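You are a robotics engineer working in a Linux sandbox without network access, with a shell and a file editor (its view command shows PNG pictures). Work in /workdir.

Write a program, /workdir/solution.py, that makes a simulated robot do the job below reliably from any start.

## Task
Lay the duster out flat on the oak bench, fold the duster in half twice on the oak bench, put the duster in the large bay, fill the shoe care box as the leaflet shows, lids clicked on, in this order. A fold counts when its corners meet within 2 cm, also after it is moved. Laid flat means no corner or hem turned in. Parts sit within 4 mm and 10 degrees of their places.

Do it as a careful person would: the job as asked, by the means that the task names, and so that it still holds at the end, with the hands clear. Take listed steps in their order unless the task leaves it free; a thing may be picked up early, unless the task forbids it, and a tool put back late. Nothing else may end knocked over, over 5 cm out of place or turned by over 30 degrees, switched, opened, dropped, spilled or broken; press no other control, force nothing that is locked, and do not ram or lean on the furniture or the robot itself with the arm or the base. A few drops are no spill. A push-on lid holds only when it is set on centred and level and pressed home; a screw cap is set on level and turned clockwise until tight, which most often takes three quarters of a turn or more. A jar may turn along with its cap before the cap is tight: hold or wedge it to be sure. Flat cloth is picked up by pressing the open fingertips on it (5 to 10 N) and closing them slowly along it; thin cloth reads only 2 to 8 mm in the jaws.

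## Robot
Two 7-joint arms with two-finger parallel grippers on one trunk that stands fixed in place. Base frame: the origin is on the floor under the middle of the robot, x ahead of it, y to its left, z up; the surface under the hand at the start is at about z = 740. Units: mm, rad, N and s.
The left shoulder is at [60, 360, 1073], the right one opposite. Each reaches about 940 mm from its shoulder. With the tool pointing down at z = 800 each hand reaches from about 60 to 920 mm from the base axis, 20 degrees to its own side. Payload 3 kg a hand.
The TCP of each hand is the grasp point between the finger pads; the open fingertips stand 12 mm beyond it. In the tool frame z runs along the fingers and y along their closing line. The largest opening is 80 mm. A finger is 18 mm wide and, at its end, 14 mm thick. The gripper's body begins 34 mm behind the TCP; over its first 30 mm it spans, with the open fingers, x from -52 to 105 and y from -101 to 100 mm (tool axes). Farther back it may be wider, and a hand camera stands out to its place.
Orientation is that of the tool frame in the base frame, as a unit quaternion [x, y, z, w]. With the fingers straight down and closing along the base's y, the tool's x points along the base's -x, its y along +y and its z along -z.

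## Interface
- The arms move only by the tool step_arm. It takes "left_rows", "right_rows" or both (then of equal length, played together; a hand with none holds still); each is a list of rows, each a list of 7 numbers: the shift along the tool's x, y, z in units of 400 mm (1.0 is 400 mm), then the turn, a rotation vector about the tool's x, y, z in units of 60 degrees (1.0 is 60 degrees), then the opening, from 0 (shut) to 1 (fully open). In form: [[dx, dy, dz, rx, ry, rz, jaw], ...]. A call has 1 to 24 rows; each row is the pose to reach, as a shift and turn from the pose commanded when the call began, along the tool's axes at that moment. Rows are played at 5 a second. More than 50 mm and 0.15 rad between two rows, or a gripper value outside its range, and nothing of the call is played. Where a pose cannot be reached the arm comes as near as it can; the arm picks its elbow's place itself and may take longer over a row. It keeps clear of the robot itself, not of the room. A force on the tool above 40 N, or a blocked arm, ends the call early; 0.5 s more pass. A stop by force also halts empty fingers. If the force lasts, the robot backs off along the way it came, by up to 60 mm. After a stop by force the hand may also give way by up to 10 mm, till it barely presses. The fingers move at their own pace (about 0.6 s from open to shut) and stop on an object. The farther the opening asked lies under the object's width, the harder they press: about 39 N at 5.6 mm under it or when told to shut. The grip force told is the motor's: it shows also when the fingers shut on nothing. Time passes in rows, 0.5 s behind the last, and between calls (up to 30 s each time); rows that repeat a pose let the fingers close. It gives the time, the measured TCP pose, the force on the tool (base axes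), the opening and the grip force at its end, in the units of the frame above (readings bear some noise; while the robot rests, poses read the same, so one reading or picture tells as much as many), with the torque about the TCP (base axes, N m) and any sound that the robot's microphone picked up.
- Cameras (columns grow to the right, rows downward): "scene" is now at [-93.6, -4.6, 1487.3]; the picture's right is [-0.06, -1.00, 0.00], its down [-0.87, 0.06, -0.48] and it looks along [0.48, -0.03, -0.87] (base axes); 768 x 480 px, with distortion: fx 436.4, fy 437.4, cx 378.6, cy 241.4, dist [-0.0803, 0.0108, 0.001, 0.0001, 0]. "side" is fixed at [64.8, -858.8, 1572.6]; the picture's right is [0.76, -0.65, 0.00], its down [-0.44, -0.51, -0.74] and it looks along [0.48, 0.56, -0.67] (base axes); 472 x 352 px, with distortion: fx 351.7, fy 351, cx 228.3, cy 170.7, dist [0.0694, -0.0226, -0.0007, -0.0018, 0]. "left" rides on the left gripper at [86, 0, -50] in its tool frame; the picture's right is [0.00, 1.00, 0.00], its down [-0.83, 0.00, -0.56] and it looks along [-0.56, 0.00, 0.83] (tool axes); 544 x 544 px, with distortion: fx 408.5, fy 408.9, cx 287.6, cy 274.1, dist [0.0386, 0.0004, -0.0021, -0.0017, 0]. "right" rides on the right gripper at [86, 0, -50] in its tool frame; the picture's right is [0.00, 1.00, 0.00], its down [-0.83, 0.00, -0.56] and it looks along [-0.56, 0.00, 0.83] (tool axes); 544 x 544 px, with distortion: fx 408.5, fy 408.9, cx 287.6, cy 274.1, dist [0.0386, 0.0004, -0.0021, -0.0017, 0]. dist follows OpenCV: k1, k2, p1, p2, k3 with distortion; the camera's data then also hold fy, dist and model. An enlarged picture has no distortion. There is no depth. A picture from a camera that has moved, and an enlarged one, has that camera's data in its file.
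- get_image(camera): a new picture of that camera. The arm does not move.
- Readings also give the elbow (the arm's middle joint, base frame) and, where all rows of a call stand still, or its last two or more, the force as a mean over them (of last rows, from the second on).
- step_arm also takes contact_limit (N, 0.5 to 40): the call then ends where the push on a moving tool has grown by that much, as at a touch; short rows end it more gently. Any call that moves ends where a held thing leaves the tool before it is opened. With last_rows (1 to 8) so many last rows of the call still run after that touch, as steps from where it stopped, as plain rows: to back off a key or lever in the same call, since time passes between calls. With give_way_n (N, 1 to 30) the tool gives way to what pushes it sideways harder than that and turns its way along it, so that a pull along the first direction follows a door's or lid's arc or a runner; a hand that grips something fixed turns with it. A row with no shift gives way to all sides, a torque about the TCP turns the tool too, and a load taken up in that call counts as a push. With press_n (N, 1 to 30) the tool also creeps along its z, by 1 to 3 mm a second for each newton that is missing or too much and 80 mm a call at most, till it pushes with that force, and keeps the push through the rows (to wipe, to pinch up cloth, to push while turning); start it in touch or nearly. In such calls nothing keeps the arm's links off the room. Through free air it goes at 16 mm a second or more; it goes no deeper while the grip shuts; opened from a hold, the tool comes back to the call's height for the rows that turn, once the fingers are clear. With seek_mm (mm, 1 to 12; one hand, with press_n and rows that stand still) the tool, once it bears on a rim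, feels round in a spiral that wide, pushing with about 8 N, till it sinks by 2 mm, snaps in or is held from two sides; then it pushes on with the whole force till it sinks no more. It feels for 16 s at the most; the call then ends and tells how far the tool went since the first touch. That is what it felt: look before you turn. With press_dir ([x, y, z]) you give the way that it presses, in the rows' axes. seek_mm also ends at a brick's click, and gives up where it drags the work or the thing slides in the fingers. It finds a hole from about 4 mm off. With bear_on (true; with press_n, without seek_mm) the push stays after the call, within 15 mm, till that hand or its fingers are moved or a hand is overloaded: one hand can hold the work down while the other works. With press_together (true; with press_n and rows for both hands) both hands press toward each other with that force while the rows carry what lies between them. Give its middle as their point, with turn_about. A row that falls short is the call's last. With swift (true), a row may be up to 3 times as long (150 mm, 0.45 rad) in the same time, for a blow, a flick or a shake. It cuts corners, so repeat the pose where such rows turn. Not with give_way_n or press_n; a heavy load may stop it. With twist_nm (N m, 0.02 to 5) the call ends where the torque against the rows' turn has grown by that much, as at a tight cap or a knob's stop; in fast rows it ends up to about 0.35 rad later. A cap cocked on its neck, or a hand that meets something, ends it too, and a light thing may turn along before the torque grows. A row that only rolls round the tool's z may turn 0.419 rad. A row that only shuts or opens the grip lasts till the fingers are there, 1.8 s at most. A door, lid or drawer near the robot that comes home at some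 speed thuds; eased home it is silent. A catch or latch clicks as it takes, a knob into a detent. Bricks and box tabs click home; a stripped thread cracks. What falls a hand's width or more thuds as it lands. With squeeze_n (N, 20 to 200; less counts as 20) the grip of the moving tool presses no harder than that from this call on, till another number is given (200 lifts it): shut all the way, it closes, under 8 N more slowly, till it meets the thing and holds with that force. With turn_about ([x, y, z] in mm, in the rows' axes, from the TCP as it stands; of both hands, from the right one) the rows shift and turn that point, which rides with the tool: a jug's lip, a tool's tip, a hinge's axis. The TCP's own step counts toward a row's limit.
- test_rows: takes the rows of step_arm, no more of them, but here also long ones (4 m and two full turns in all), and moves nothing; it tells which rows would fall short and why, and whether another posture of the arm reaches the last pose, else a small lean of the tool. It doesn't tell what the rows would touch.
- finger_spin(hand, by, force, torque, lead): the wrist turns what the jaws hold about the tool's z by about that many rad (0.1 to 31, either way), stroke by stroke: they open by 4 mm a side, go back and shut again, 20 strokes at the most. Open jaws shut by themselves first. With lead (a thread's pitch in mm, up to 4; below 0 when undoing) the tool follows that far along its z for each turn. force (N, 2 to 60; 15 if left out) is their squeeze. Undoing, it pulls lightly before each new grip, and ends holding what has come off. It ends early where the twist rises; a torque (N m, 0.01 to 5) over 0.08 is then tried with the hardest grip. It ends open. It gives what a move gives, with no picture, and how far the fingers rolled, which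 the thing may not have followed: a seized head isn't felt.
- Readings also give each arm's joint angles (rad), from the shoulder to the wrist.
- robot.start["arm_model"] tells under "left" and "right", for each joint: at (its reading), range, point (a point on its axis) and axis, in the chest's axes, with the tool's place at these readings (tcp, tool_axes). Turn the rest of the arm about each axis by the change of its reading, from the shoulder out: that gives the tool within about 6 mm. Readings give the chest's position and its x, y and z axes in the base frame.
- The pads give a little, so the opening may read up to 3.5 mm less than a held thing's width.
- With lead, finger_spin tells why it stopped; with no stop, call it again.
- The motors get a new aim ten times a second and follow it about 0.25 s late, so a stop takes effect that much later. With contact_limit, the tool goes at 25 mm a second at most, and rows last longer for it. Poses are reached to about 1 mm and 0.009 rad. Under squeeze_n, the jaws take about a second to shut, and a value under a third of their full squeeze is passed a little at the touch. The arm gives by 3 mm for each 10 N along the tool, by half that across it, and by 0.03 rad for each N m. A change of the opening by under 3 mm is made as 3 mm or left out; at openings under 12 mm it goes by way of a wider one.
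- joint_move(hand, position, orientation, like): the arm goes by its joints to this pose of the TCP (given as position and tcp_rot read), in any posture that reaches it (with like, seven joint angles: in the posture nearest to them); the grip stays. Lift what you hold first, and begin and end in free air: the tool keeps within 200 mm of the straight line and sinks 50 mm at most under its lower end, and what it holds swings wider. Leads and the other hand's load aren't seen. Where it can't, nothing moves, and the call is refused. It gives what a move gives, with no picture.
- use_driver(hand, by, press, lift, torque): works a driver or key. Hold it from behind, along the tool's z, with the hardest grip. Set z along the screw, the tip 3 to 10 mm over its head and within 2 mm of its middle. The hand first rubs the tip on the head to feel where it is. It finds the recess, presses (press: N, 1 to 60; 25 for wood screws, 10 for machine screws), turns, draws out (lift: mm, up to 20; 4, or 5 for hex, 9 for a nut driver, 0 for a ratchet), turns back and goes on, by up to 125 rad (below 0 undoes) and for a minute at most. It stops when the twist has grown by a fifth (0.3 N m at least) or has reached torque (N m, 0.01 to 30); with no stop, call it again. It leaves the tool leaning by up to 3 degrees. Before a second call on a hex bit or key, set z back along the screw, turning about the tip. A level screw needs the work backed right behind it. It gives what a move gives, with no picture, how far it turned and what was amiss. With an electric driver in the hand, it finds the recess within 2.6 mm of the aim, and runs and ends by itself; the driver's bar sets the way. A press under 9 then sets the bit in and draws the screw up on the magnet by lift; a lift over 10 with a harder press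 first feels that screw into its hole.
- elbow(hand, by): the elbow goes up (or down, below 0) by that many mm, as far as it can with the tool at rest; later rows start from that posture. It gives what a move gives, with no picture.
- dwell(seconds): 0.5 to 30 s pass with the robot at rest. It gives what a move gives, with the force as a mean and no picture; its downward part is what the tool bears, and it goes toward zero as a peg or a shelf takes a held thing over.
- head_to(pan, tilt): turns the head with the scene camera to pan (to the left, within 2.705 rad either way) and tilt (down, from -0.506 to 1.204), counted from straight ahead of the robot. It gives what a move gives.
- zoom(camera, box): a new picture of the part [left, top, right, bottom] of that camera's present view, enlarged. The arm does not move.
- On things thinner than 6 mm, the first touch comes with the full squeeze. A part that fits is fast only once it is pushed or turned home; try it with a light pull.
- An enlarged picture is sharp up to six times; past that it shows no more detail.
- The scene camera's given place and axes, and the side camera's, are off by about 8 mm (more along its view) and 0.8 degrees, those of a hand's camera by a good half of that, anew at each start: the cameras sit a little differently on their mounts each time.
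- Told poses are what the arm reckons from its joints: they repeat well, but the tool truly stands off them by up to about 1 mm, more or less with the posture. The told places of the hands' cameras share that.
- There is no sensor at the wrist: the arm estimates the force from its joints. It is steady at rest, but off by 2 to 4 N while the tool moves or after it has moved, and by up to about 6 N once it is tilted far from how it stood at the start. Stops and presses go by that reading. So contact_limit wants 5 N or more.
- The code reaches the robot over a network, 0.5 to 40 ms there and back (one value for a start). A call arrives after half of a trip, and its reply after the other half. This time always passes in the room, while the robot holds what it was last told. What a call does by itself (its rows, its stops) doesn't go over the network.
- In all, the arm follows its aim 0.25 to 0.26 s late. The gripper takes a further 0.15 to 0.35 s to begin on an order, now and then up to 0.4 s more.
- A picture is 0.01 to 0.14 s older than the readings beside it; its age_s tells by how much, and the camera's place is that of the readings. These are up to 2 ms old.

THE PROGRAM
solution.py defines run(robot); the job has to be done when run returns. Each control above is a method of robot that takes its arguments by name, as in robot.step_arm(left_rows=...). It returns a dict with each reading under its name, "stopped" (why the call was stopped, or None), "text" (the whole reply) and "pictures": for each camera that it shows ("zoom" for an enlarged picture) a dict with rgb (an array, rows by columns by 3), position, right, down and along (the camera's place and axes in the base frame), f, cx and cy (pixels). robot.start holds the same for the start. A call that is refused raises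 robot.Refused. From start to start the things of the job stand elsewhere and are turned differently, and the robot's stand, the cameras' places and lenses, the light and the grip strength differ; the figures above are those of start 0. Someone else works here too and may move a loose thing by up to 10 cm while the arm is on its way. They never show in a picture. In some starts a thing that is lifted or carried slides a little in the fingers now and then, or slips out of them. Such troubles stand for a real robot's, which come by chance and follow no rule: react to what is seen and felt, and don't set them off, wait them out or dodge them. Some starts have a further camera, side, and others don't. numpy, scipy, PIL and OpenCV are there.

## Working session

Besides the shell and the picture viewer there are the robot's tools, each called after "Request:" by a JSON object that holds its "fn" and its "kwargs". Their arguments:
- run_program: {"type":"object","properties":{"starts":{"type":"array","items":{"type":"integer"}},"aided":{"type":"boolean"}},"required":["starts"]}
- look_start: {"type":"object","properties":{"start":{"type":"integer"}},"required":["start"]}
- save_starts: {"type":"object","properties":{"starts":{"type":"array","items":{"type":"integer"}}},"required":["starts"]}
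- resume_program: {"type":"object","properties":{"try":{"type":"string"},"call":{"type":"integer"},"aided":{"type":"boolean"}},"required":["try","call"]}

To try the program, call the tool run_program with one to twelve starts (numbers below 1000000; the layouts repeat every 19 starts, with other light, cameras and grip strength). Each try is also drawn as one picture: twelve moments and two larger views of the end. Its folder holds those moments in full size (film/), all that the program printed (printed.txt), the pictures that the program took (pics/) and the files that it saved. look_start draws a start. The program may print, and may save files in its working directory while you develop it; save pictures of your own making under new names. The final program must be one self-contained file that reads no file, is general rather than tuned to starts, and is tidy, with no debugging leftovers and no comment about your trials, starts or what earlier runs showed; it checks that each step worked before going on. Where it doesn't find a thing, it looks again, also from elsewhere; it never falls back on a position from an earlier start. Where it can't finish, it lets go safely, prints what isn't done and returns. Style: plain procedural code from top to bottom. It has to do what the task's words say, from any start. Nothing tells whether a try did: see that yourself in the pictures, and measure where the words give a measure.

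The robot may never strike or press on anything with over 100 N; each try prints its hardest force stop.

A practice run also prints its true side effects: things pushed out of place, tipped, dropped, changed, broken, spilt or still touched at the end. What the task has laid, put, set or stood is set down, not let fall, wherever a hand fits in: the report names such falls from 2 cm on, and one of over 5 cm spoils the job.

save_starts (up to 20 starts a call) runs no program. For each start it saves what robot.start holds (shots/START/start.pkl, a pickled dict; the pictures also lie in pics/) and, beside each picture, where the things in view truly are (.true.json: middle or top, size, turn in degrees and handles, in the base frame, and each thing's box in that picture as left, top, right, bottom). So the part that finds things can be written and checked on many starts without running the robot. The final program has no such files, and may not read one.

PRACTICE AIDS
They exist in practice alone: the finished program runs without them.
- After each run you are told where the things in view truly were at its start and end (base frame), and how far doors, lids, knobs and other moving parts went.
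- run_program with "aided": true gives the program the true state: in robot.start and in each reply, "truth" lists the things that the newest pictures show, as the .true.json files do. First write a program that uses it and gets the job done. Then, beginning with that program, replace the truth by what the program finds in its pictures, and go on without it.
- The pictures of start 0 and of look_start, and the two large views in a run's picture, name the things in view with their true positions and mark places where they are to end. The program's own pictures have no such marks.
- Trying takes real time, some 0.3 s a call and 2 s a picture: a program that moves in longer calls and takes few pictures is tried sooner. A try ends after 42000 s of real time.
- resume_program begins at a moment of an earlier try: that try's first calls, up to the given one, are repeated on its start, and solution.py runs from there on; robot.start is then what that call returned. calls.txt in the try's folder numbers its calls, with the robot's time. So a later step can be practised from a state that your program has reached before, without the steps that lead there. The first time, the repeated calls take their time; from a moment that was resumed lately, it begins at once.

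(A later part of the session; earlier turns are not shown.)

```bash
cd /workdir && cat src/d_work.py
```

```text
# ---------------------------------------------------------------- handling the duster

def has_cloth(hand):
    return now.jaw[hand] == 0 and opening(hand) > 0.6


def carry(ways, step=45.0):
    """A move with cloth in the hands."""
    go(ways, step)
    if any(not has_cloth(hand) or np.linalg.norm(position(hand) - way[-1][0]) > 15 for hand, way in ways.items()):
        raise Stuck('the duster slipped or caught')


def rolled(turn, way, degrees):
    """The rotation with the finger on the side of a bearing lowered."""
    return Rot.from_rotvec(np.radians(degrees) * unit(way + 90)) * turn


def drawn_back(p, turn):
    """The rotation, tipped so that the wrist stays clear of the trunk."""
    return Rot.from_rotvec([0, np.arcsin(np.clip((380 - p[0]) / 210, 0, 0.65)), 0]) * turn


def touch_down(grips, jaw, height):
    travel({hand: [(at(p, BENCH + 60), leaned(hand, p, turn), jaw)] for hand, (p, turn) in grips.items()})
    go({hand: [(at(p, BENCH + height), None, None)] for hand, (p, _) in grips.items()}, step=25)
    if any(position(hand)[2] > BENCH + height + 12 for hand in grips):
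        raise Stuck('something is in the way of the fingers')


def let_fall(hands, jaw, lift=100):
    """Opens the fingers on the bench and draws back."""
    play({hand: [(position(hand) - lift * t * now.turn[hand].apply(UP), now.turn[hand], jaw) for t in (0, 0, 0.2, 0.6, 1)]
          for hand in hands})


def leave_cloth():
    """Lowers what the hands still hold of the duster onto the bench and lets go."""
    for hand in filter(has_cloth, HANDS):
        p = position(hand)
        move(hand, [max(p[0], now.edge + 200), p[1], p[2]], now.turn[hand], step=25)
        move(hand, at(position(hand), BENCH + 30), facing(heading_of(hand)), step=25)
    let_fall(HANDS, 40)


def pinched(hands):
    """Whether all these hands have a hem; if not, they let go again."""
    if any(now.reading[hand + '_gripper_force'] < 25 for hand in hands):
        stay(hands, 2, 0, squeeze_n=60)
    note('pinched', [(hand, position(hand), opening(hand)) for hand in hands])
    if all(0.6 < opening(hand) < 14 for hand in hands):
        if rise(hands, 4) or all(map(has_cloth, hands)) and rise(hands, 4):
            return True
    let_fall(hands, 40)
    return False


def pinch(grips, jaw=40, height=16, press=7):
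    """Presses the open fingertips on the cloth and closes them along it."""
    touch_down(grips, jaw, height)
    play({hand: [(position(hand), now.turn[hand], wide) for wide in [jaw] * (height - 13) + [0]] for hand in grips},
         press_n=press, squeeze_n=60)
    return pinched(list(grips))


def work_place():
    """The middle of the far hem of a duster that is spread between the box and the tray."""
    right, left = placed(BOX_RIM[:, :3], now.box)[:, 1].max() + 165, now.tray[:, 1].min() - 180
    x = min(now.edge + 305, max(660, now.edge + 285), now.leaflet[0] - 100)
    return np.array([x, min(max(40, right), left), BENCH])


def raised_tip(hand, first, tip):
    """A tip of the outline in a first picture, found again by a hand's camera and placed at its true height."""
    pic = picture(hand)
    note_keep(hand[0], pic)
    rim = outline(pic, tip.at, 110)
    best, least = tip, 12.0
    for other in tips(rim) if rim is not None else []:
        slopes = [(view['at'] - t.at) / (view['at'][2] - t.at[2]) for view, t in ((first, tip), (pic, other))]
        gap, closing = other.at - tip.at, slopes[0] - slopes[1]
        height = np.clip(gap @ closing / (closing @ closing + 0.02), 0, 25)
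        miss = np.linalg.norm(gap - height * closing)
        if miss < least and abs(wrap(other.inward - tip.inward)) < 40:
            other.at = other.at + height * slopes[1]
            other.inward += wrap(tip.inward - other.inward) / 2
            best, least = other, miss
    note_corner('tip %s %s' % (_fmt([least, best.inward, *best.hems]), _fmt([tip.flaw, tip.inward])), best.at)
    return best


def take_corner(hand, way, across):
    """Pinches the corner that sticks out farthest along a bearing: across its first hem, or else by its point."""
    for deeper in (0, 0, 2, 3):
        pic, rim = look_at_duster()
        found = [tip for tip in tips(rim) if tip.flaw < 6] or tips(rim)
        if not found:
            break
        tip = max(found, key=lambda tip: tip.at @ unit(way) - 5 * tip.flaw)
        turn = leaned(hand, tip.at, facing(tip.inward + (-45 if across else 90)))
        travel({hand: [(at(tip.at, BENCH + 160), turn, 40)]})
        travel({hand: [(at(tip.at, BENCH + 105), None, None)]})
        tip = raised_tip(hand, pic, tip)
        if across:
            heading = tip.hems[0] - 8
            if pinch({hand: (tip.at + 14 * unit(heading) + (11 + deeper) * unit(heading + 90), facing(heading))}):
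                return
        elif pinch({hand: (tip.at + (11 + deeper) * unit(tip.inward), facing(tip.inward + 90))}):
            return
        park(hand)
    raise Stuck('no corner of the duster could be picked up')


def lay_out(headings):
    """Hangs the duster from two corners, pulls their hem taut and draws it over the bench's edge onto the bench."""
    far, y, _ = work_place()

    def held_at(x, half, z):
        return {hand: (p, drawn_back(p, facing(headings[hand])), None)
                for hand in HANDS for p in [np.array([x, y + SIDE[hand] * half, BENCH + z])]}

    x = now.edge + 130
    carry(together({hand: (position(hand) + 120 * UP, None, None) for hand in HANDS},
                   held_at(x, 92, 355), held_at(x, 107, 355)), 38)
    go(together(held_at(x, 146, 355)), step=10, contact_limit=7)
    half = apart(position('left'), position('right')) / 2 - 3
    note('span', 2 * half + 6)
    way = [(now.edge - 25, 355), (now.edge - 25, 245), (now.edge + 30, 160), (now.edge + 110, 90), (far - 60, 55), (far, 22)]
    carry(together(*(held_at(x, half, z) for x, z in way)), 32)
    let_fall(HANDS, 36)
    now.duster = np.array([far - 135, y, BENCH])


def smooth_corner(hand, way):
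    """Presses down the ridge that a hand has left beneath it in a hem which faces along a bearing."""
    p, out = at(position(hand), BENCH), unit(way)
    go({hand: [(p + 11 * out + z * UP, None, 0) for z in (50, 30)]})
    go({hand: [(p + 5 * out + 24 * UP, None, None), (p + out + 14 * UP, None, None)]}, step=4)
    stay([hand], 3, press_n=6)
    move(hand, p + 110 * UP, jaw=60)


def spread_duster():
    """Lays the duster out flat and gives its outline."""
    for _ in range(4):
        try:
            take_corner('left', -45, across=False)
            p = position('left')
            carry({'left': [(p + 70 * UP, None, None), (at(p + [30, 155, 0], BENCH + 110), facing(-70), None)]}, 35)
            take_corner('right', -105, across=True)
            lay_out({'left': 68, 'right': 65})
            smooth_corner('right', -25)
        except Stuck as trouble:
            note('trouble', trouble)
            leave_cloth()
        park(*HANDS)
        flat = folded_as(DUSTER, DUSTER, 2)
        if flat is not None:
            return flat
    raise Stuck('the duster does not lie flat')


def stroke_out(hand, other, p, way):
    """Strokes the curl that a grip at p has left in the hem flat toward a bearing, while the other hand pins both layers."""
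    ahead, inward = unit(way), way - 90 * SIDE[hand]
    pin = p + 152 * unit(inward) - 55 * ahead
    ways = {other: [(at(position(other), BENCH + 65), None, None), (at(pin, BENCH + 65), facing(inward + 180, 10), 60)]}
    if apart(position(hand), p) > 60:
        ways[hand] = [(at(position(hand), BENCH + 65), None, None), (at(p - 2 * ahead, BENCH + 65), facing(inward), 36)]
    travel(ways)
    go({one: [(at(way[-1][0], BENCH + 19), None, None)] for one, way in ways.items()}, step=25)
    stay([other], 4, press_n=8, bear_on=True)
    note('pin', other, position(other)[2], force(other)[2])
    move(hand, at(p + 54 * ahead - 3 * unit(inward), BENCH + 18), step=10)
    stay([hand], 4, press_n=7)


def fold_forward(flat):
    """Folds the near half onto the far one and gives the strip's outline."""
    for deeper in (0, 1, 2):
        near_right, far_right, far_left, near_left = flat.corners
        way = bearing(near_left - near_right) - 90
        corners, ahead = {'left': near_left, 'right': near_right}, unit(way)
        inward = {hand: way - 90 * SIDE[hand] for hand in HANDS}
        travel({hand: [(at(p + 25 * ahead, BENCH + 140), facing(inward[hand]), 40)] for hand, p in corners.items()})
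        corners = {hand: corner_seen(hand, p, (way, inward[hand])) for hand, p in corners.items()}
        if all(p is not None for p in corners.values()) and pinch(
                {hand: (p + (12 + deeper) * ahead + 15 * unit(inward[hand]), facing(inward[hand])) for hand, p in corners.items()}):
            break
        park(*HANDS)
        flat = folded_as(DUSTER, DUSTER, 4) or flat
    else:
        raise Stuck("the duster's hem could not be picked up")

    def arc(corners, share):
        middle, across = (corners['left'] + corners['right']) / 2, unit(bearing(corners['left'] - corners['right']))
        short = {'left': 29, 'right': (29, 26)[variant() % 2]}
        ends = {hand: middle + (SIDE[hand] * half + 1) * across - short[hand] * unit(bearing(across) - 90) for hand in HANDS}
        return {hand: [(at(start[hand] * (1 - t) + end * t, BENCH + 15 + 6 * t + 105 * abs(np.sin(np.pi * t)) ** 0.9), None, None)
                       for t in share] for hand, end in ends.items()}

    # The pinch has drawn the whole duster nearer, so its far corners are looked at again on the way.
    start = {hand: position(hand) for hand in HANDS}
    half = apart(*start.values()) / 2 + 1.5
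    corners = {'left': far_left - 17 * ahead, 'right': far_right - 17 * ahead}
    carry(arc(corners, np.arange(1, 14) / 16))
    for hand, p in corners.items():
        seen = corner_seen(hand, p, (way + 180, inward[hand]), 3, 35)
        note('guess', hand, None if seen is None else p - seen)
        corners[hand] = p if seen is None or apart(p, seen) > 25 else seen
    carry(arc(corners, np.arange(14, 17) / 16))

    grips = {hand: position(hand) for hand in HANDS}
    note_fold('arc', 'left', grips['left']); note_fold('arc', 'right', grips['right'])
    stay(HANDS, 2, 36)
    go({hand: [(grips[hand] + 28 * ahead - UP, None, None)] for hand in HANDS}, step=10)
    note_fold('open', 'left', grips['left']); note_fold('open', 'right', grips['right'])
    stroke_out('left', 'right', grips['left'], way)
    note_fold('wiped', 'left', grips['left'])
    stroke_out('right', 'left', grips['right'], way)
    note_fold('wiped', 'right', grips['right'])
    park(*HANDS)
    now.duster = now.duster + 55 * ahead
    strip = folded_as(DUSTER / 2 - 2, DUSTER, 5)
    if strip is None:
        raise Stuck('the first fold is not even')
    return strip


def slide_duster(shape, goal, heading, turn):
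    """Slides and turns the folded duster on the bench under the right hand's fingertips."""
    travel({'right': [(at(shape.middle, BENCH + 110), facing(heading), 80)]})
    move('right', at(shape.middle, BENCH + 23), step=30)
    stay(['right'], 5, press_n=7)
    note('slide from', position('right')[2], force('right')[2], turn)
    p, rows = position('right'), min(20, int(max(abs(turn) / 6, apart(shape.middle, goal) / 18)) + 2)
    play({'right': [(p + at(goal - shape.middle, 0) * t, facing(heading + turn * min(1, t / 0.85)), 80)
                    for t in np.linspace(0, 1, rows + 1)]}, press_n=7)
    rise(['right'], 70)
    park('right')
    now.duster = goal


def turn_strip(strip):
    """Turns the strip so that it points away from the robot, with its fold on the left, where both hands have room."""
    off, heading, goal = strip.yaw + 90, 175, work_place() - [125, 0, 0]
    for _ in range(4):
        slide_duster(strip, goal, heading, -off)
        strip = folded_as(DUSTER, DUSTER / 2 - 2, 5)
        if strip is None:
            raise Stuck('the first fold has come apart')
        off, heading, goal[1] = strip.yaw, strip.yaw + 90, max(goal[1], -75)
        if abs(off) < 8 and abs(strip.middle[0] - goal[0]) < 40 and abs(strip.middle[1] - goal[1]) < 15 + 25 * (goal[1] > -50):
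            break
    return strip


def fold_middle(strip):
    """Lifts the strip by its middle, so that its halves hang together, and draws them over the bench's edge onto it."""
    note('M', 'true-est', (np.mean(true_things('duster')[0]['own_corners'], 0) - strip.middle)[0])
    way, width = strip.yaw, strip.sides[1::2].mean()
    middle = strip.middle + (width / 2 - 72) * unit(way - 90)
    touch_down({hand: (middle + 52.5 * unit(way + 90 * SIDE[hand]), facing(way - 90 * SIDE[hand], 10)) for hand in HANDS}, 80, 19)

    # The fingers raise a tall pleat while they press, and shut on it only when they are off the bench.
    stay(HANDS, 6, press_n=8)
    note('pressing', [(position(hand)[2], force(hand)[2]) for hand in HANDS])
    play({hand: [(position(hand), now.turn[hand], jaw) for jaw in (80, 13)] for hand in HANDS}, press_n=8, squeeze_n=60)
    go({hand: [(at(position(hand), BENCH + 28), None, max(13, opening(hand)))] for hand in HANDS})
    stay(HANDS, 2, 0, squeeze_n=60)
    if not pinched(HANDS):
        raise Stuck("the duster's middle could not be picked up")
    half = apart(position('left'), position('right')) / 2
    x, y, _ = (position('left') + position('right')) / 2

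    def held_at(x, y, z, way=0.0):
        return {hand: (p, drawn_back(p, facing(way - 90 * SIDE[hand], 10)), None)
                for hand in HANDS for p in [at([x, y, 0] + half * unit(way + 90 * SIDE[hand]), BENCH + z)]}

    lane = max(y, -75)
    carry(together(held_at(x, y, 90, way), held_at(x, y, 175, way), held_at(now.edge - 28, lane, 175)), 25)
    note_hand('right', 'hang'); note([opening(hand) for hand in HANDS])
    way = ((-28, 95), (0, 78), (60, 65), (185, 45), (220, 28))
    carry(together(*(held_at(now.edge + x, lane, z) for x, z in way)), 18)
    let_fall(HANDS, 36)
    go({hand: [(position(hand) + [0, 30 * SIDE[hand], 40], None, 80)] for hand in HANDS})
    park(*HANDS)
    now.duster = np.array([now.edge + 175, lane, BENCH])
    return packet_seen(180)


def fold_twice(flat):
    return fold_middle(turn_strip(fold_forward(flat)))


def packet_seen(yaw):
    packet = folded_as(DUSTER / 2, DUSTER / 2 + 2, 8, yaw)
    if packet is None:
        raise Stuck('the duster does not lie folded in four')
    return packet


def beside_bay(packet, distance):
    """Slides the folded duster to a distance from the bay's middle, its fold toward it; gives its outline there."""
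    for _ in range(4):
        bay, yaw = placed(BAY, now.box)[0], now.box[3] + 90
        way = next((way for way in yaw + np.arange(20) if (bay + distance * unit(way))[0] + 76 * np.abs(unit(way)).sum()
                    < now.leaflet[0] - 12), yaw + 20)
        if apart(packet.middle, bay + distance * unit(way)) < 14 and abs(way - packet.yaw) < 7:
            break
        slide_duster(packet, bay + distance * unit(way), 25 - (way - packet.yaw) / 2, way - packet.yaw)
        packet = packet_seen(way)
    return packet


def take_by_fold(packet):
    """Pinches the crest of the second fold without pressing on it; tells whether both its layers are held."""
    crest, way = (packet.corners[0] + packet.corners[3]) / 2, packet.yaw
    for deeper in (0, 2, 4):
        travel({'right': [(at(crest, BENCH + 120), facing(way - 90), 30)]})
        pic = picture('right')
        note_keep('r', pic)
        rim = outline(pic, crest, 110, 8, strict=True)
        line = None if rim is None else hem(rim, crest, way + 90, -45, 45)
        if line is None:
            break
        note('spine', crossing(line, (crest, unit(way))) - crest, bearing(line[1]) - way - 90)
        crest = crossing(line, (crest, unit(way)))
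        inner = (19, 24)[variant() // 2 % 2] + deeper
        turn, steps = rolled(facing(way - 90), way + 180, 4), np.linspace(inner + 8, 13, 4)
        touch_down({'right': (crest + (inner - steps[0] / 2) * unit(way), turn)}, steps[0], 17)
        p = position('right')
        note('on crest', p[2], force('right')[2])
        rows = [(p + (steps[0] - shift) / 2 * unit(way), now.turn['right'], jaw)
                for shift, jaw in zip(np.repeat(steps, 2)[1:], np.repeat(steps, 2)[2:])]
        play({'right': rows + [(p + (steps[0] - 6) / 2 * unit(way), now.turn['right'], 13)]}, squeeze_n=60)
        stay(['right'], 2, 0, squeeze_n=60)
        if pinched(['right']):
            note_hand('right', 'crest')
            return True
    park('right')
    return False


def stow_duster(packet):
    """Draws the folded duster by its fold over the wall of the large bay and lays it inside."""
    for _ in range(3):
        packet = beside_bay(packet, 222)
        if take_by_fold(packet):
            break
        packet = packet_seen(packet.yaw)
    else:
        raise Stuck('the folded duster could not be picked up')

    def over_bay(y, z, share):
        way = now.box[3] + 90 + share * (packet.yaw - now.box[3] - 90)
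        return at(placed(BAY, now.box)[0] + y * unit(way), BENCH + z), facing(way - 90), None

    carry({'right': [(at(position('right') - 10 * unit(packet.yaw), BENCH + 50), facing(packet.yaw - 90), None),
                     over_bay(105, 75, 1)]}, 22)
    if place_seen(picture('right'), now.box) is None:
        now.box = max((now.box, 0.3), spot_box(close_up(now.box, 260), now.box, 220), key=lambda found: found[1])[0]
        note('box moved', now.box)
    carry({'right': [over_bay(*point) for point in ((50, 75, 1), (5, 57, 0.7), (-46, 41, 0.3), (-66, 29, 0))]}, 22)
    let_fall(['right'], 30)
    park('right')
    _dev.yaw = now.box[3] + 90
    find_box()
    if not duster_in_bay():
        raise Stuck('the duster does not lie inside the bay')
```

```bash
cd /workdir && cat src/d_outline.py && cat src/e_parts.py && cat src/f_run.py
```

```text
# ---------------------------------------------------------------- seeing the duster

DUSTER = 294.0  # the length of its hems


def orange(pic, points):
    """Above zero where a point has the duster's colour: pinker than oak in its sheen, deeper in its folds."""
    bright, red, yellow = np.moveaxis(tones_at(pic, points), -1, 0)
    sheen = red - 0.2 * yellow + 0.25 * bright - 0.045
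    deep = (red + 0.4 * yellow + 0.38 * np.maximum(bright, -1.0) - 0.25) / 3
    overexposed = np.where(bright + red + pic['oak'][:2].sum() > 5.53, (yellow - 0.1) / 2, -1)
    return np.where(in_view(pic, points), np.clip(np.max([sheen, deep, overexposed], axis=0), -0.06, 0.3), -0.06)


def behind_box(pic, points):
    rim_high = points + (pic['at'] - points) * (BENCH + 36 - points[..., 2:]) / (pic['at'][2] - points[..., 2:])
    return np.any([(np.abs(from_box(p))[..., :2] < [163, 108]).all(-1) for p in (points, rim_high)], axis=0)


def cloth_mask(pic, points, strict):
    """Where the duster shows. Strictly, a sharp edge has to part it from wood that is tinted by its light."""
    score = orange(pic, points)
    mask = ndimage.gaussian_filter(np.minimum(score, 0.06), 0.8) > 0
    if not strict or mask.sum() < 2500:
        return mask
    score = ndimage.gaussian_filter(score, 1.0)
    sure = ndimage.binary_erosion(score > 0.35 * np.percentile(score[mask], 70), iterations=2)
    seeds = np.where(sure, 2, ndimage.binary_erosion(score < -0.01, border_value=1)).astype(np.int32)
    colours = cv2.GaussianBlur(tones_at(pic, points), (0, 0), 0.7) * [50, 260, 120] + [128, 60, 80]
    return cv2.watershed(np.clip(colours, 0, 255).astype(np.uint8), seeds) == 2


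def outline(pic, centre, reach, z=2.0, strict=False, beside_box=True):
    """The duster's outline as it shows on a level plane: a point for each mm, anticlockwise; else None."""
    points = plane(centre[0] - reach, centre[0] + reach, centre[1] - reach, centre[1] + reach, BENCH + z, 1)
    disc = cv2.getStructuringElement(cv2.MORPH_ELLIPSE, (7, 7))
    mask = cloth_mask(pic, points, strict)
    mask[[0, -1]] = mask[:, [0, -1]] = False
    if beside_box:
        mask &= ~behind_box(pic, points)
    mask = ndimage.binary_fill_holes(cv2.morphologyEx(mask.astype(np.uint8), cv2.MORPH_CLOSE, disc)).astype(np.uint8)
    core = largest_patch(cv2.morphologyEx(mask, cv2.MORPH_OPEN, disc, iterations=3)).astype(np.uint8)
    if core.sum() < 2500:
        return None
    mask &= cv2.dilate(core, disc, iterations=5)
    rim = max(cv2.findContours(mask, cv2.RETR_EXTERNAL, cv2.CHAIN_APPROX_NONE)[0], key=len)[:, 0]
    rim = ndimage.gaussian_filter1d(points[rim[:, 1], rim[:, 0]], 1.0, axis=0, mode='wrap')
    along = np.r_[0, np.cumsum(np.linalg.norm(np.diff(rim, axis=0), axis=1))]
    return np.stack([np.interp(np.arange(along[-1]), along, v) for v in rim.T], 1)


def line_through(points):
    """A point and the direction of the straight line that most of the points follow, in their order."""
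    dx, dy, x, y = cv2.fitLine(points[:, :2].astype(np.float32), cv2.DIST_L1, 0, 0.01, 0.001)[:, 0]
    way = np.array([dx, dy, 0.0])
    return np.array([x, y, points[0, 2]], float), way * np.sign(way @ (points[-1] - points[0]))


def crossing(a, b):
    (p, u), (q, v) = a, b
    return p + u * np.cross(q - p, v)[2] / np.cross(u, v)[2]


def hem(rim, p, way, begin, end, within=20):
    """The line that an outline follows near a stretch of the line from p along a bearing; else None."""
    along, across = (rim - p) @ unit(way), (rim - p) @ unit(way + 90)
    aligned_with = np.abs((np.roll(rim, -3, 0) - np.roll(rim, 3, 0)) @ unit(way)) > 4.5
    near = np.flatnonzero((along > begin) & (along < end) & (np.abs(across) < within) & aligned_with)
    return line_through(rim[near[np.argsort(along[near])]]) if len(near) > 0.45 * (end - begin) else None


def corner_seen(hand, p, ways, begin=10, end=70):
    """Where two hems cross in a hand's picture that should leave p along these bearings; else None."""
    pic = picture(hand)
    note_keep(hand[0], pic)
    rim = outline(pic, p, 130, strict=True)
    if rim is None:
        return None
    rim = rim[in_view(pic, rim, 6)]
    close = rim[np.linalg.norm((rim - p)[:, :2], axis=1) < 60]
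    if not len(close):
        return None
    p = close[(close @ (unit(ways[0]) + unit(ways[1]))).argmin()]
    lines = [hem(rim, p, way, begin, end, 24) for way in ways]
    if any(line is None for line in lines):
        return None
    p = crossing(*((line[0], unit(way)) for line, way in zip(lines, ways)))
    note_corner(hand, p)
    return p if in_view(pic, p, 14) else None


def tips(rim):
    """An outline's points that may be corners, with the bearings of their hems and how far from square they are."""
    ahead, behind = np.roll(rim, -14, 0) - rim, rim - np.roll(rim, 14, 0)
    bend = np.degrees(np.arctan2(np.cross(behind, ahead)[:, 2], (behind * ahead).sum(1)))
    found = []
    for i in np.flatnonzero((bend > 50) & (bend == ndimage.maximum_filter1d(bend, 25, mode='wrap'))):
        sides = [np.take(rim, i + way * np.arange(4, 26), 0, mode='wrap') for way in (1, -1)]
        lines = [line_through(side) for side in sides]
        angle = wrap(bearing(lines[1][1]) - bearing(lines[0][1]), 180)
        if 35 < angle < 135 and apart(crossing(*lines), rim[i]) < 7:
            crooked = sum(np.abs(np.cross(side - p, way)[:, 2]).mean() for side, (p, way) in zip(sides, lines))
            found.append(SimpleNamespace(
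                at=crossing(*lines), hems=[bearing(way) for _, way in lines], inward=bearing(lines[0][1]) + angle / 2,
                flaw=abs(angle - 90) / 15 + 2 * crooked + apart(crossing(*lines), rim[i]) / 2))
    return found


def sheet(rim, yaw=0.0):
    """An outline as four straight sides, anticlockwise from the near right corner for one who faces along yaw.

    Gives the corners, the sides' lengths and how far the outline strays from them; None if it has no such sides.
    """
    middle, size, turn = cv2.minAreaRect(rim[:, :2].astype(np.float32))
    yaw = wrap(turn, yaw, 90)
    size = np.array(size[::-1] if round((yaw - turn) / 90) % 2 else size)
    rough = placed(np.c_[size / 2 * [[-1, -1], [1, -1], [1, 1], [-1, 1]], np.zeros(4)], [*middle, rim[0, 2], yaw])
    lines = [hem(rim, rough[i], yaw + 90 * i, 0.12 * size[i % 2], 0.88 * size[i % 2]) for i in range(4)]
    if any(line is None for line in lines):
        return None
    corners = np.array([crossing(lines[i - 1], lines[i]) for i in range(4)])
    inside = np.min([np.cross(way, rim - p)[:, 2] for p, way in lines], axis=0)
    return SimpleNamespace(
        corners=corners, middle=corners.mean(0), stray=float(np.abs(inside).max()),
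        sides=np.array([apart(corners[i], corners[i - 3]) for i in range(4)]),
        yaw=yaw + np.mean([wrap(bearing(way) - yaw - 90 * i) for i, (_, way) in enumerate(lines)]))


def look_at_duster(z=2.0):
    """A picture and the duster's outline in it, looked for where it was last and then all round."""
    for pic, reach in zip(views(now.duster, 240), (240, 330, 330)):
        rim = outline(pic, now.duster, reach, z)
        note_keep('s', pic)
        if rim is not None and np.abs(rim - now.duster)[:, :2].max() < reach - 4:
            now.duster = (rim.min(0) + rim.max(0)) / 2
            return pic, rim
    raise Stuck('the duster is not in sight')


def folded_as(length, width, z, yaw=0.0):
    """The duster's four sides if it lies on the bench as a rectangle of about this size and height; else None."""
    look_at_bench()
    pic, rim = look_at_duster(z)
    for rim in (rim, outline(pic, now.duster, 240, z, strict=True)):
        shape = None if rim is None else sheet(rim, yaw)
        note_sheet(shape)
        if shape and np.abs(shape.sides - [length, width] * 2).max() < 3 + 4 * z and shape.stray < 9 + 2 * z:
            return shape
    return None


def duster_in_bay():
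    """Whether the duster shows as a small square within the bay's walls."""
    bay = placed(BAY, now.box)[0]
    for pic in views(bay, 240):
        rim = outline(pic, bay, 220, 16, strict=True, beside_box=False)
        note_keep('s', pic)
        if rim is not None:
            rim = from_box(rim) - BAY
            note('bay', _cloth(), rim.min(0)[:2], rim.max(0)[:2])
            if (np.abs(rim[:, :2]) < [102, 108]).all() and np.ptp(rim[:, :2], axis=0).min() > 115:
                return True
    return False


# ---------------------------------------------------------------- handling the parts

def obstacles(but):
    """Points on the leaflet's face, on the rims of the tray and the box, and on the tops of all parts but one."""
    points = [now.tray, placed(BOX_RIM[:, :3], now.box)]
    points += [stroke((z / 2, -212, z), (z / 2, 212, z), 60)[:, :3] + now.leaflet for z in range(10, 200, 15)]
    for name, pose in [*now.parts.items(), *((name, home(name)) for name in now.stowed)]:
        if name != but:
            rim = frame(-60, 60, -19, 19, 0, 20) if name[0] == 'brush' else ring(PARTS[name[0]].width / 2 + 0.5, 0)
            points.append(placed(rim[:, :3], pose))
    return np.vstack(points)


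def clearance(p, turn, jaw, points):
    """How far the fingers and the gripper's body stay from points on the tops of things."""
    x, y, z = turn.inv().apply(points - p).T
    blocks = ((-9, 9, jaw / 2, jaw / 2 + 14, 12), (-11, 11, jaw / 2, jaw / 2 + 22, -10), (-52, 105, 0, 101, -34))
    return min(np.max([x0 - x, x - x1, y0 - abs(y), abs(y) - y1, z - z1], axis=0).min() for x0, x1, y0, y1, z1 in blocks)


def grip_point(kind, pose, shift):
    return pose[:3] + shift * unit(pose[3]) + (12 - PARTS[kind].depth) * UP


def free_grip(hand, name, pose, pitches=(0,)):
    """A heading, a pitch and a shift along the part with which a hand has room to hold a part at this pose."""
    kind, points = name[0], obstacles(name)
    least = float(np.degrees(np.arcsin(np.clip((apart(pose, SHOULDER[hand]) - 765) / 200, 0, 0.55))))
    best = bearing(pose[:3] - SHOULDER[hand]) if least > 0 else 25.0 * (hand == 'right')
    if PARTS[kind].period:
        shifts = (0, -10, 10, -20, 20) if kind == 'brush' else (0,)
        best, options = 50, [(wrap(pose[3] + turn), 0, shift) for turn in (0, 180) for shift in shifts]
    else:
        options = [(best + turn, pitch, 0) for pitch in np.maximum(pitches, least)
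                   for turn in range(-75, 76, 5) if abs(turn) <= 35 or pitch < 5]

    def merit(option):
        room = clearance(grip_point(kind, pose, option[2]), facing(*option[:2]), PARTS[kind].jaw, points)
        return min(room, 12) + 0.1 * min(room, 25) - 0.01 * abs(option[0] - best) - 0.1 * (option[1] + abs(option[2]))

    note('grip', hand, name, max(options, key=merit), merit(max(options, key=merit)))
    return max(options, key=merit)


def part_seen(pic, kind, pose, reach, least, rise=0):
    """A part's pose in a hand camera's picture, or None if it is not near the guess."""
    pose = np.r_[pose[:3], bearing(pose[:3] - pic['at']) if kind == 'dauber' else pose[3]]
    found, score = fit(pic, PARTS[kind].edges, pose, (reach, reach, rise, min(6, PARTS[kind].period)))
    note('seen', kind, reach, rise, 'score', score, 'moved', found - pose, truth(kind, found))
    if score < least + 0.05 or np.abs(found - pose)[:3].max() > 6 or kind[0] == 'f': note_keep('q', dict(pic, guess=pose, kind=kind))
    return found if score > least else None


def place_seen(pic, pose):
    """Where a hand camera's picture shows a place in the box, or None if the box is not where it was."""
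    edges = box_edges()
    edges = edges[in_view(pic, placed(edges[:, :3], now.box), 10)] - [*from_box(pose[:3])[:2], 0, 0, 0, 0]
    if len(edges) < 20:
        return None
    found, score = fit(pic, edges, [*pose[:2], BENCH, now.box[3]], (5, 5, 0, 2))
    note('place', len(edges), 'score', score, 'moved', found - [*pose[:2], BENCH, now.box[3]], truth_box(pose, found))
    if score < 0.3: note_keep('b', dict(pic, box=now.box))
    return np.r_[found[:2], pose[2], pose[3] + found[3] - now.box[3]] if score > 0.22 else None


def holds(hand, kind):
    return now.jaw[hand] == 0 and abs(opening(hand) - PARTS[kind].width) < 3.5


def let_go(hand, jaw):
    stay([hand], 3, jaw)
    go({hand: [(position(hand) + 25 * UP, None, None), (position(hand) + 85 * UP, None, None)]}, step=30)


def relay():
    """The place on the bench where one hand stands a part for the other."""
    return at([min(600, now.leaflet[0] - 140), work_place()[1]], BENCH)


def pick(hand, name, heading, pitch, shift):
    """Grips a part and gives the middle of its top in the tool's frame; None if the part was not there."""
    kind, pose = name[0], now.parts[name]
    part = PARTS[kind]
    p = grip_point(kind, pose, shift)
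    travel({hand: [(at(position(hand), max(position(hand)[2], BENCH + 170)), None, None),
                   (at(p, BENCH + 200), facing(heading, pitch), part.jaw)]})
    travel({hand: [(p + 85 * UP, None, None)]})
    pose = part_seen(picture(hand), kind, pose, 10, 0.3 if kind == 'fallen dauber' else 0.4)
    if pose is None:
        return None
    p = grip_point(kind, pose, shift)
    turn = facing(wrap(pose[3], heading, 180) if part.period else heading, pitch)
    if (move(hand, p + (part.depth + 6) * UP, turn, step=25) and part_seen(picture(hand), kind, pose, 4, 0.22) is not None
            and move(hand, p, contact_limit=8)):
        stay([hand], 3, 0, squeeze_n=60)
        note('gripped', opening(hand), position(hand) - p)
        if holds(hand, kind):
            return rotation(hand).inv().apply(pose[:3] - position(hand))
    let_go(hand, part.jaw)
    return None


def bring(hand, name, offset, places, turn):
    """Carries a part low over the bench by way of these places; tells whether it is still held."""
    part, yaw = PARTS[name[0]], now.parts[name][3] - heading_of(hand)
    way = [(at(p, BENCH + part.carried) - turn.apply(offset), turn, None) for p in places]
    note_drop(hand, name, way)
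    go({hand: [(at(position(hand), way[0][0][2]), None, None)] + way}, step=35)
    if holds(hand, name[0]) and np.linalg.norm(position(hand) - way[-1][0]) > 10:
        travel({hand: [way[-1]]})
    top = position(hand) + rotation(hand).apply(offset)
    now.parts[name] = np.r_[at(top, BENCH + floor_at(top) + part.height), yaw + heading_of(hand)]
    if not holds(hand, name[0]): note('LOST', name, top, opening(hand))
    return holds(hand, name[0])


def put_down(hand, p, jaw):
    """Lowers a hand to p, or till its part bears on the bench, and takes it away empty."""
    move(hand, p + 14 * UP)
    move(hand, p - 1.5 * UP, step=2.5, contact_limit=6)
    note('set down', position(hand) - p, force(hand), opening(hand))
    let_go(hand, jaw)
    park(hand)


def set_down(hand, name, offset, turn):
    """Sets a held part on the bench where both hands reach it; tells whether that worked."""
    part = PARTS[name[0]]
    if not holds(hand, name[0]) or not bring(hand, name, offset, [relay()], turn):
        stay([hand], 1, part.jaw)
        return False
    put_down(hand, now.parts[name][:3] - rotation(hand).apply(offset), part.width + 16)
    return True


def nearer_hand(name):
    return 'left' if now.parts[name][1] > relay()[1] + 120 else 'right'


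def stand_up(colour):
    """Lays a fallen dauber with its stem to the right, grips it aslant and stands it up; tells whether that worked."""
    name = ('fallen dauber', colour)
    hand = nearer_hand(name)
    offset = pick(hand, name, *free_grip(hand, name, now.parts[name]))
    if offset is None or not set_down(hand, name, offset, facing(heading_of(hand) + 90 - now.parts[name][3])):
        return False
    if pick('right', name, now.parts[name][3], -40, 0) is None:
        return False
    p = at(position('right'), BENCH + 76)
    travel({'right': [(p, None, None), (p + 30 * UP, facing(heading_of('right'), 45), None)]})
    if not holds('right', 'dauber'):
        stay(['right'], 1, 42)
        return False
    put_down('right', p, 42)
    del now.parts[name]
    now.parts['dauber', colour] = np.r_[at(p, BENCH + PARTS['dauber'].height), 0]
    return True


def lowered(p):
    """Lowers the right hand to p as far as it goes freely, and gives the height that is left."""
    move('right', at(p, position('right')[2]))
    move('right', p - 1.5 * UP, step=3, contact_limit=7)
    note('lowered', position('right') - p, force('right'))
    return position('right')[2] - p[2]


def pushed_home(kind, p):
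    """Takes the right hand with a part to p, feeling for the recess or pressing a lid on; tells whether it sits."""
    gap = lowered(p)
    if kind == 'lid':
        if 'snap' not in now.reading['text'] and gap < 8:
            stay(['right'], 6, press_n=30)
        if 'snap' not in now.reading['text'] and gap < 8:
            move('right', position('right') - 4 * UP, step=1)
        note('pressed', position('right') - p, force('right'))
        return 'snap' in now.reading['text']
    for shift in (2.5, -2.5, 5, -5) if kind == 'brush' else ():
        if gap > 3:
            rise(['right'], 5)
            gap = lowered(p + shift * unit(heading_of('right')))
    if gap > 3 and kind != 'brush':
        stay(['right'], 3, press_n=9, seek_mm=4, press_dir=rotation('right').inv().apply(-UP).tolist())
        note('sought', position('right') - p, force('right'))
        gap = position('right')[2] - p[2]
        gap = lowered(at(position('right'), p[2])) if gap > 1 else gap
    return gap < 3


def seat(name, offset, heading, pitch):
    """Puts the part that the right hand has gripped in its place in the box; tells whether it sits there."""
    kind, goal = name[0], home(name)
    before = goal[:3] - 60 * unit(now.box[3])

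    # The hand stops a little beyond the place, so that its camera sees both the part and the place.
    if not bring('right', name, offset, [before, goal[:3] + 35 * (pitch < 15) * unit(heading)], facing(heading, pitch)):
        return False
    pic = picture('right')
    goal = place_seen(pic, goal)

    # A round part is centred between the fingers, so where it shows there tells how far the camera errs sideways.
    if kind in ('tin', 'lid'):
        held = part_seen(pic, kind, np.r_[position('right') + rotation('right').apply(offset), 0], 4, 0.4, 3)
        now.sideways += [] if held is None else [rotation('right').inv().apply(held[:3] - position('right'))[1]]
    if goal is not None:
        turn = facing(goal[3] if kind == 'brush' else heading, pitch)
        p = goal[:3] - turn.apply([offset[0], np.median(now.sideways or [0]), offset[2]])
        move('right', at(p, position('right')[2]), turn)
        note_aim(name, offset)
        if pushed_home(kind, p):
            let_go('right', PARTS[kind].width + (5 if kind in ('tin', 'lid') else 10))
            now.parts[name] = goal
            return part_seen(picture('right'), kind, goal, 4, 0.28) is not None
    if holds('right', kind):
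        bring('right', name, offset, [before], now.turn['right'])
    return False


def pass_on(hand, name):
    """Takes a part from where it stands to the relay, or with the right hand into the box; tells whether that worked."""
    heading, pitch = now.box[3] + (90 if name[0] == 'brush' else 36), 0
    if hand == 'right' and name[0] == 'dauber':
        heading, pitch, _ = free_grip(hand, name, home(name), (0, 10, 20, 30))
    grip = free_grip(hand, name, now.parts[name], [pitch])
    offset = pick(hand, name, *grip)
    if offset is None:
        return False
    if hand == 'left' or grip[1] != pitch:
        return set_down(hand, name, offset, now.turn[hand])
    if not seat(name, offset, heading, pitch):
        set_down(hand, name, offset, now.turn[hand])
        return False
    del now.parts[name]
    now.stowed.append(name)
    park(hand)
    return True


def fill(name):
    """Gets a part into the box: the left hand brings it over from the tray, the right one takes it on."""
    for _ in range(12):
        if name in now.parts and nearer_hand(name) == 'right':
            find_box()
        if not (pass_on(nearer_hand(name), name) if name in now.parts else stand_up(name[1])):
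            look_around()
        if name in now.stowed:
            return
    raise Stuck('the %s %s does not go into its place' % name[::-1])


def out_of_place():
    """The parts that do not show in their places in the box."""
    find_box()
    missing = list(now.stowed)
    for pic in views(now.box, 200):
        note_keep('e', pic); note('final', [(name, round(fit(pic, PARTS[name[0]].edges, home(name), (3, 3, 0, 2))[1], 2)) for name in missing])
        missing = [name for name in missing if ('lid', name[1]) not in now.stowed or name[0] != 'tin']
        missing = [name for name in missing if part_seen(pic, name[0], home(name), 3, 0.25) is None]
        if not missing:
            break
    return missing


# ---------------------------------------------------------------- the job

def get_bearings():
    for pan, tilt in ((0.0, 0.9), (0.08, 0.85), (-0.08, 0.95)):
        now.mount = {camera: np.zeros(6) for camera in (*HANDS, 'scene')}
        try:
            return survey(pan, tilt)
        except Stuck as trouble:
            note('survey', trouble)
            last = trouble
    raise last


def stand_clear():
    """Lowers what a hand still holds till it bears on something, lets go and takes the hands away."""
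    for hand in HANDS:
        if now.jaw[hand] == 0 and opening(hand) > 0.6:
            move(hand, at(position(hand), BENCH + 25), step=5, contact_limit=6)
        stay([hand], 3, min(80, opening(hand) + 16))
    for hand in HANDS:
        move(hand, at(position(hand), max(position(hand)[2], BENCH + 200)))
        move(hand, [520, 380 * SIDE[hand], BENCH + 340], facing(0))


def run(robot):
    now.robot, now.reading, now.leaflet, now.stowed, now.sideways = robot, robot.start, None, [], []
    now.turn, now.jaw = {hand: rotation(hand) for hand in HANDS}, {hand: opening(hand) for hand in HANDS}
    names = [(kind, colour) for kind in ('tin', 'lid') for colour in COLOURS]
    names += [('brush', 'brown'), ('dauber', 'cream'), ('dauber', 'black')]
    left_to_do = ['laying the duster flat', 'folding it', 'putting it in the bay'] + ['the %s %s' % name[::-1] for name in names]
    try:
        get_bearings()
        note('edge', now.edge, now.leaflet, work_place(), 'VARIANT', variant()); note_save()
        flat = spread_duster()
        left_to_do.pop(0); note_save()
        packet = fold_twice(flat)
        left_to_do.pop(0); note_save()
        stow_duster(packet)
        left_to_do.pop(0); note_save()
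        for name in names:
            note('=====', name)
            fill(name)
            left_to_do.pop(0); note_save()
        left_to_do += ['the %s %s' % name[::-1] for name in out_of_place()]
        left_to_do += [] if duster_in_bay() else ['putting the duster in the bay']
    except (Stuck, robot.Refused) as trouble:
        print('Stopped:', trouble)
    stand_clear()
    print('Not done: ' + ', '.join(left_to_do) if left_to_do else 'All done.')
```

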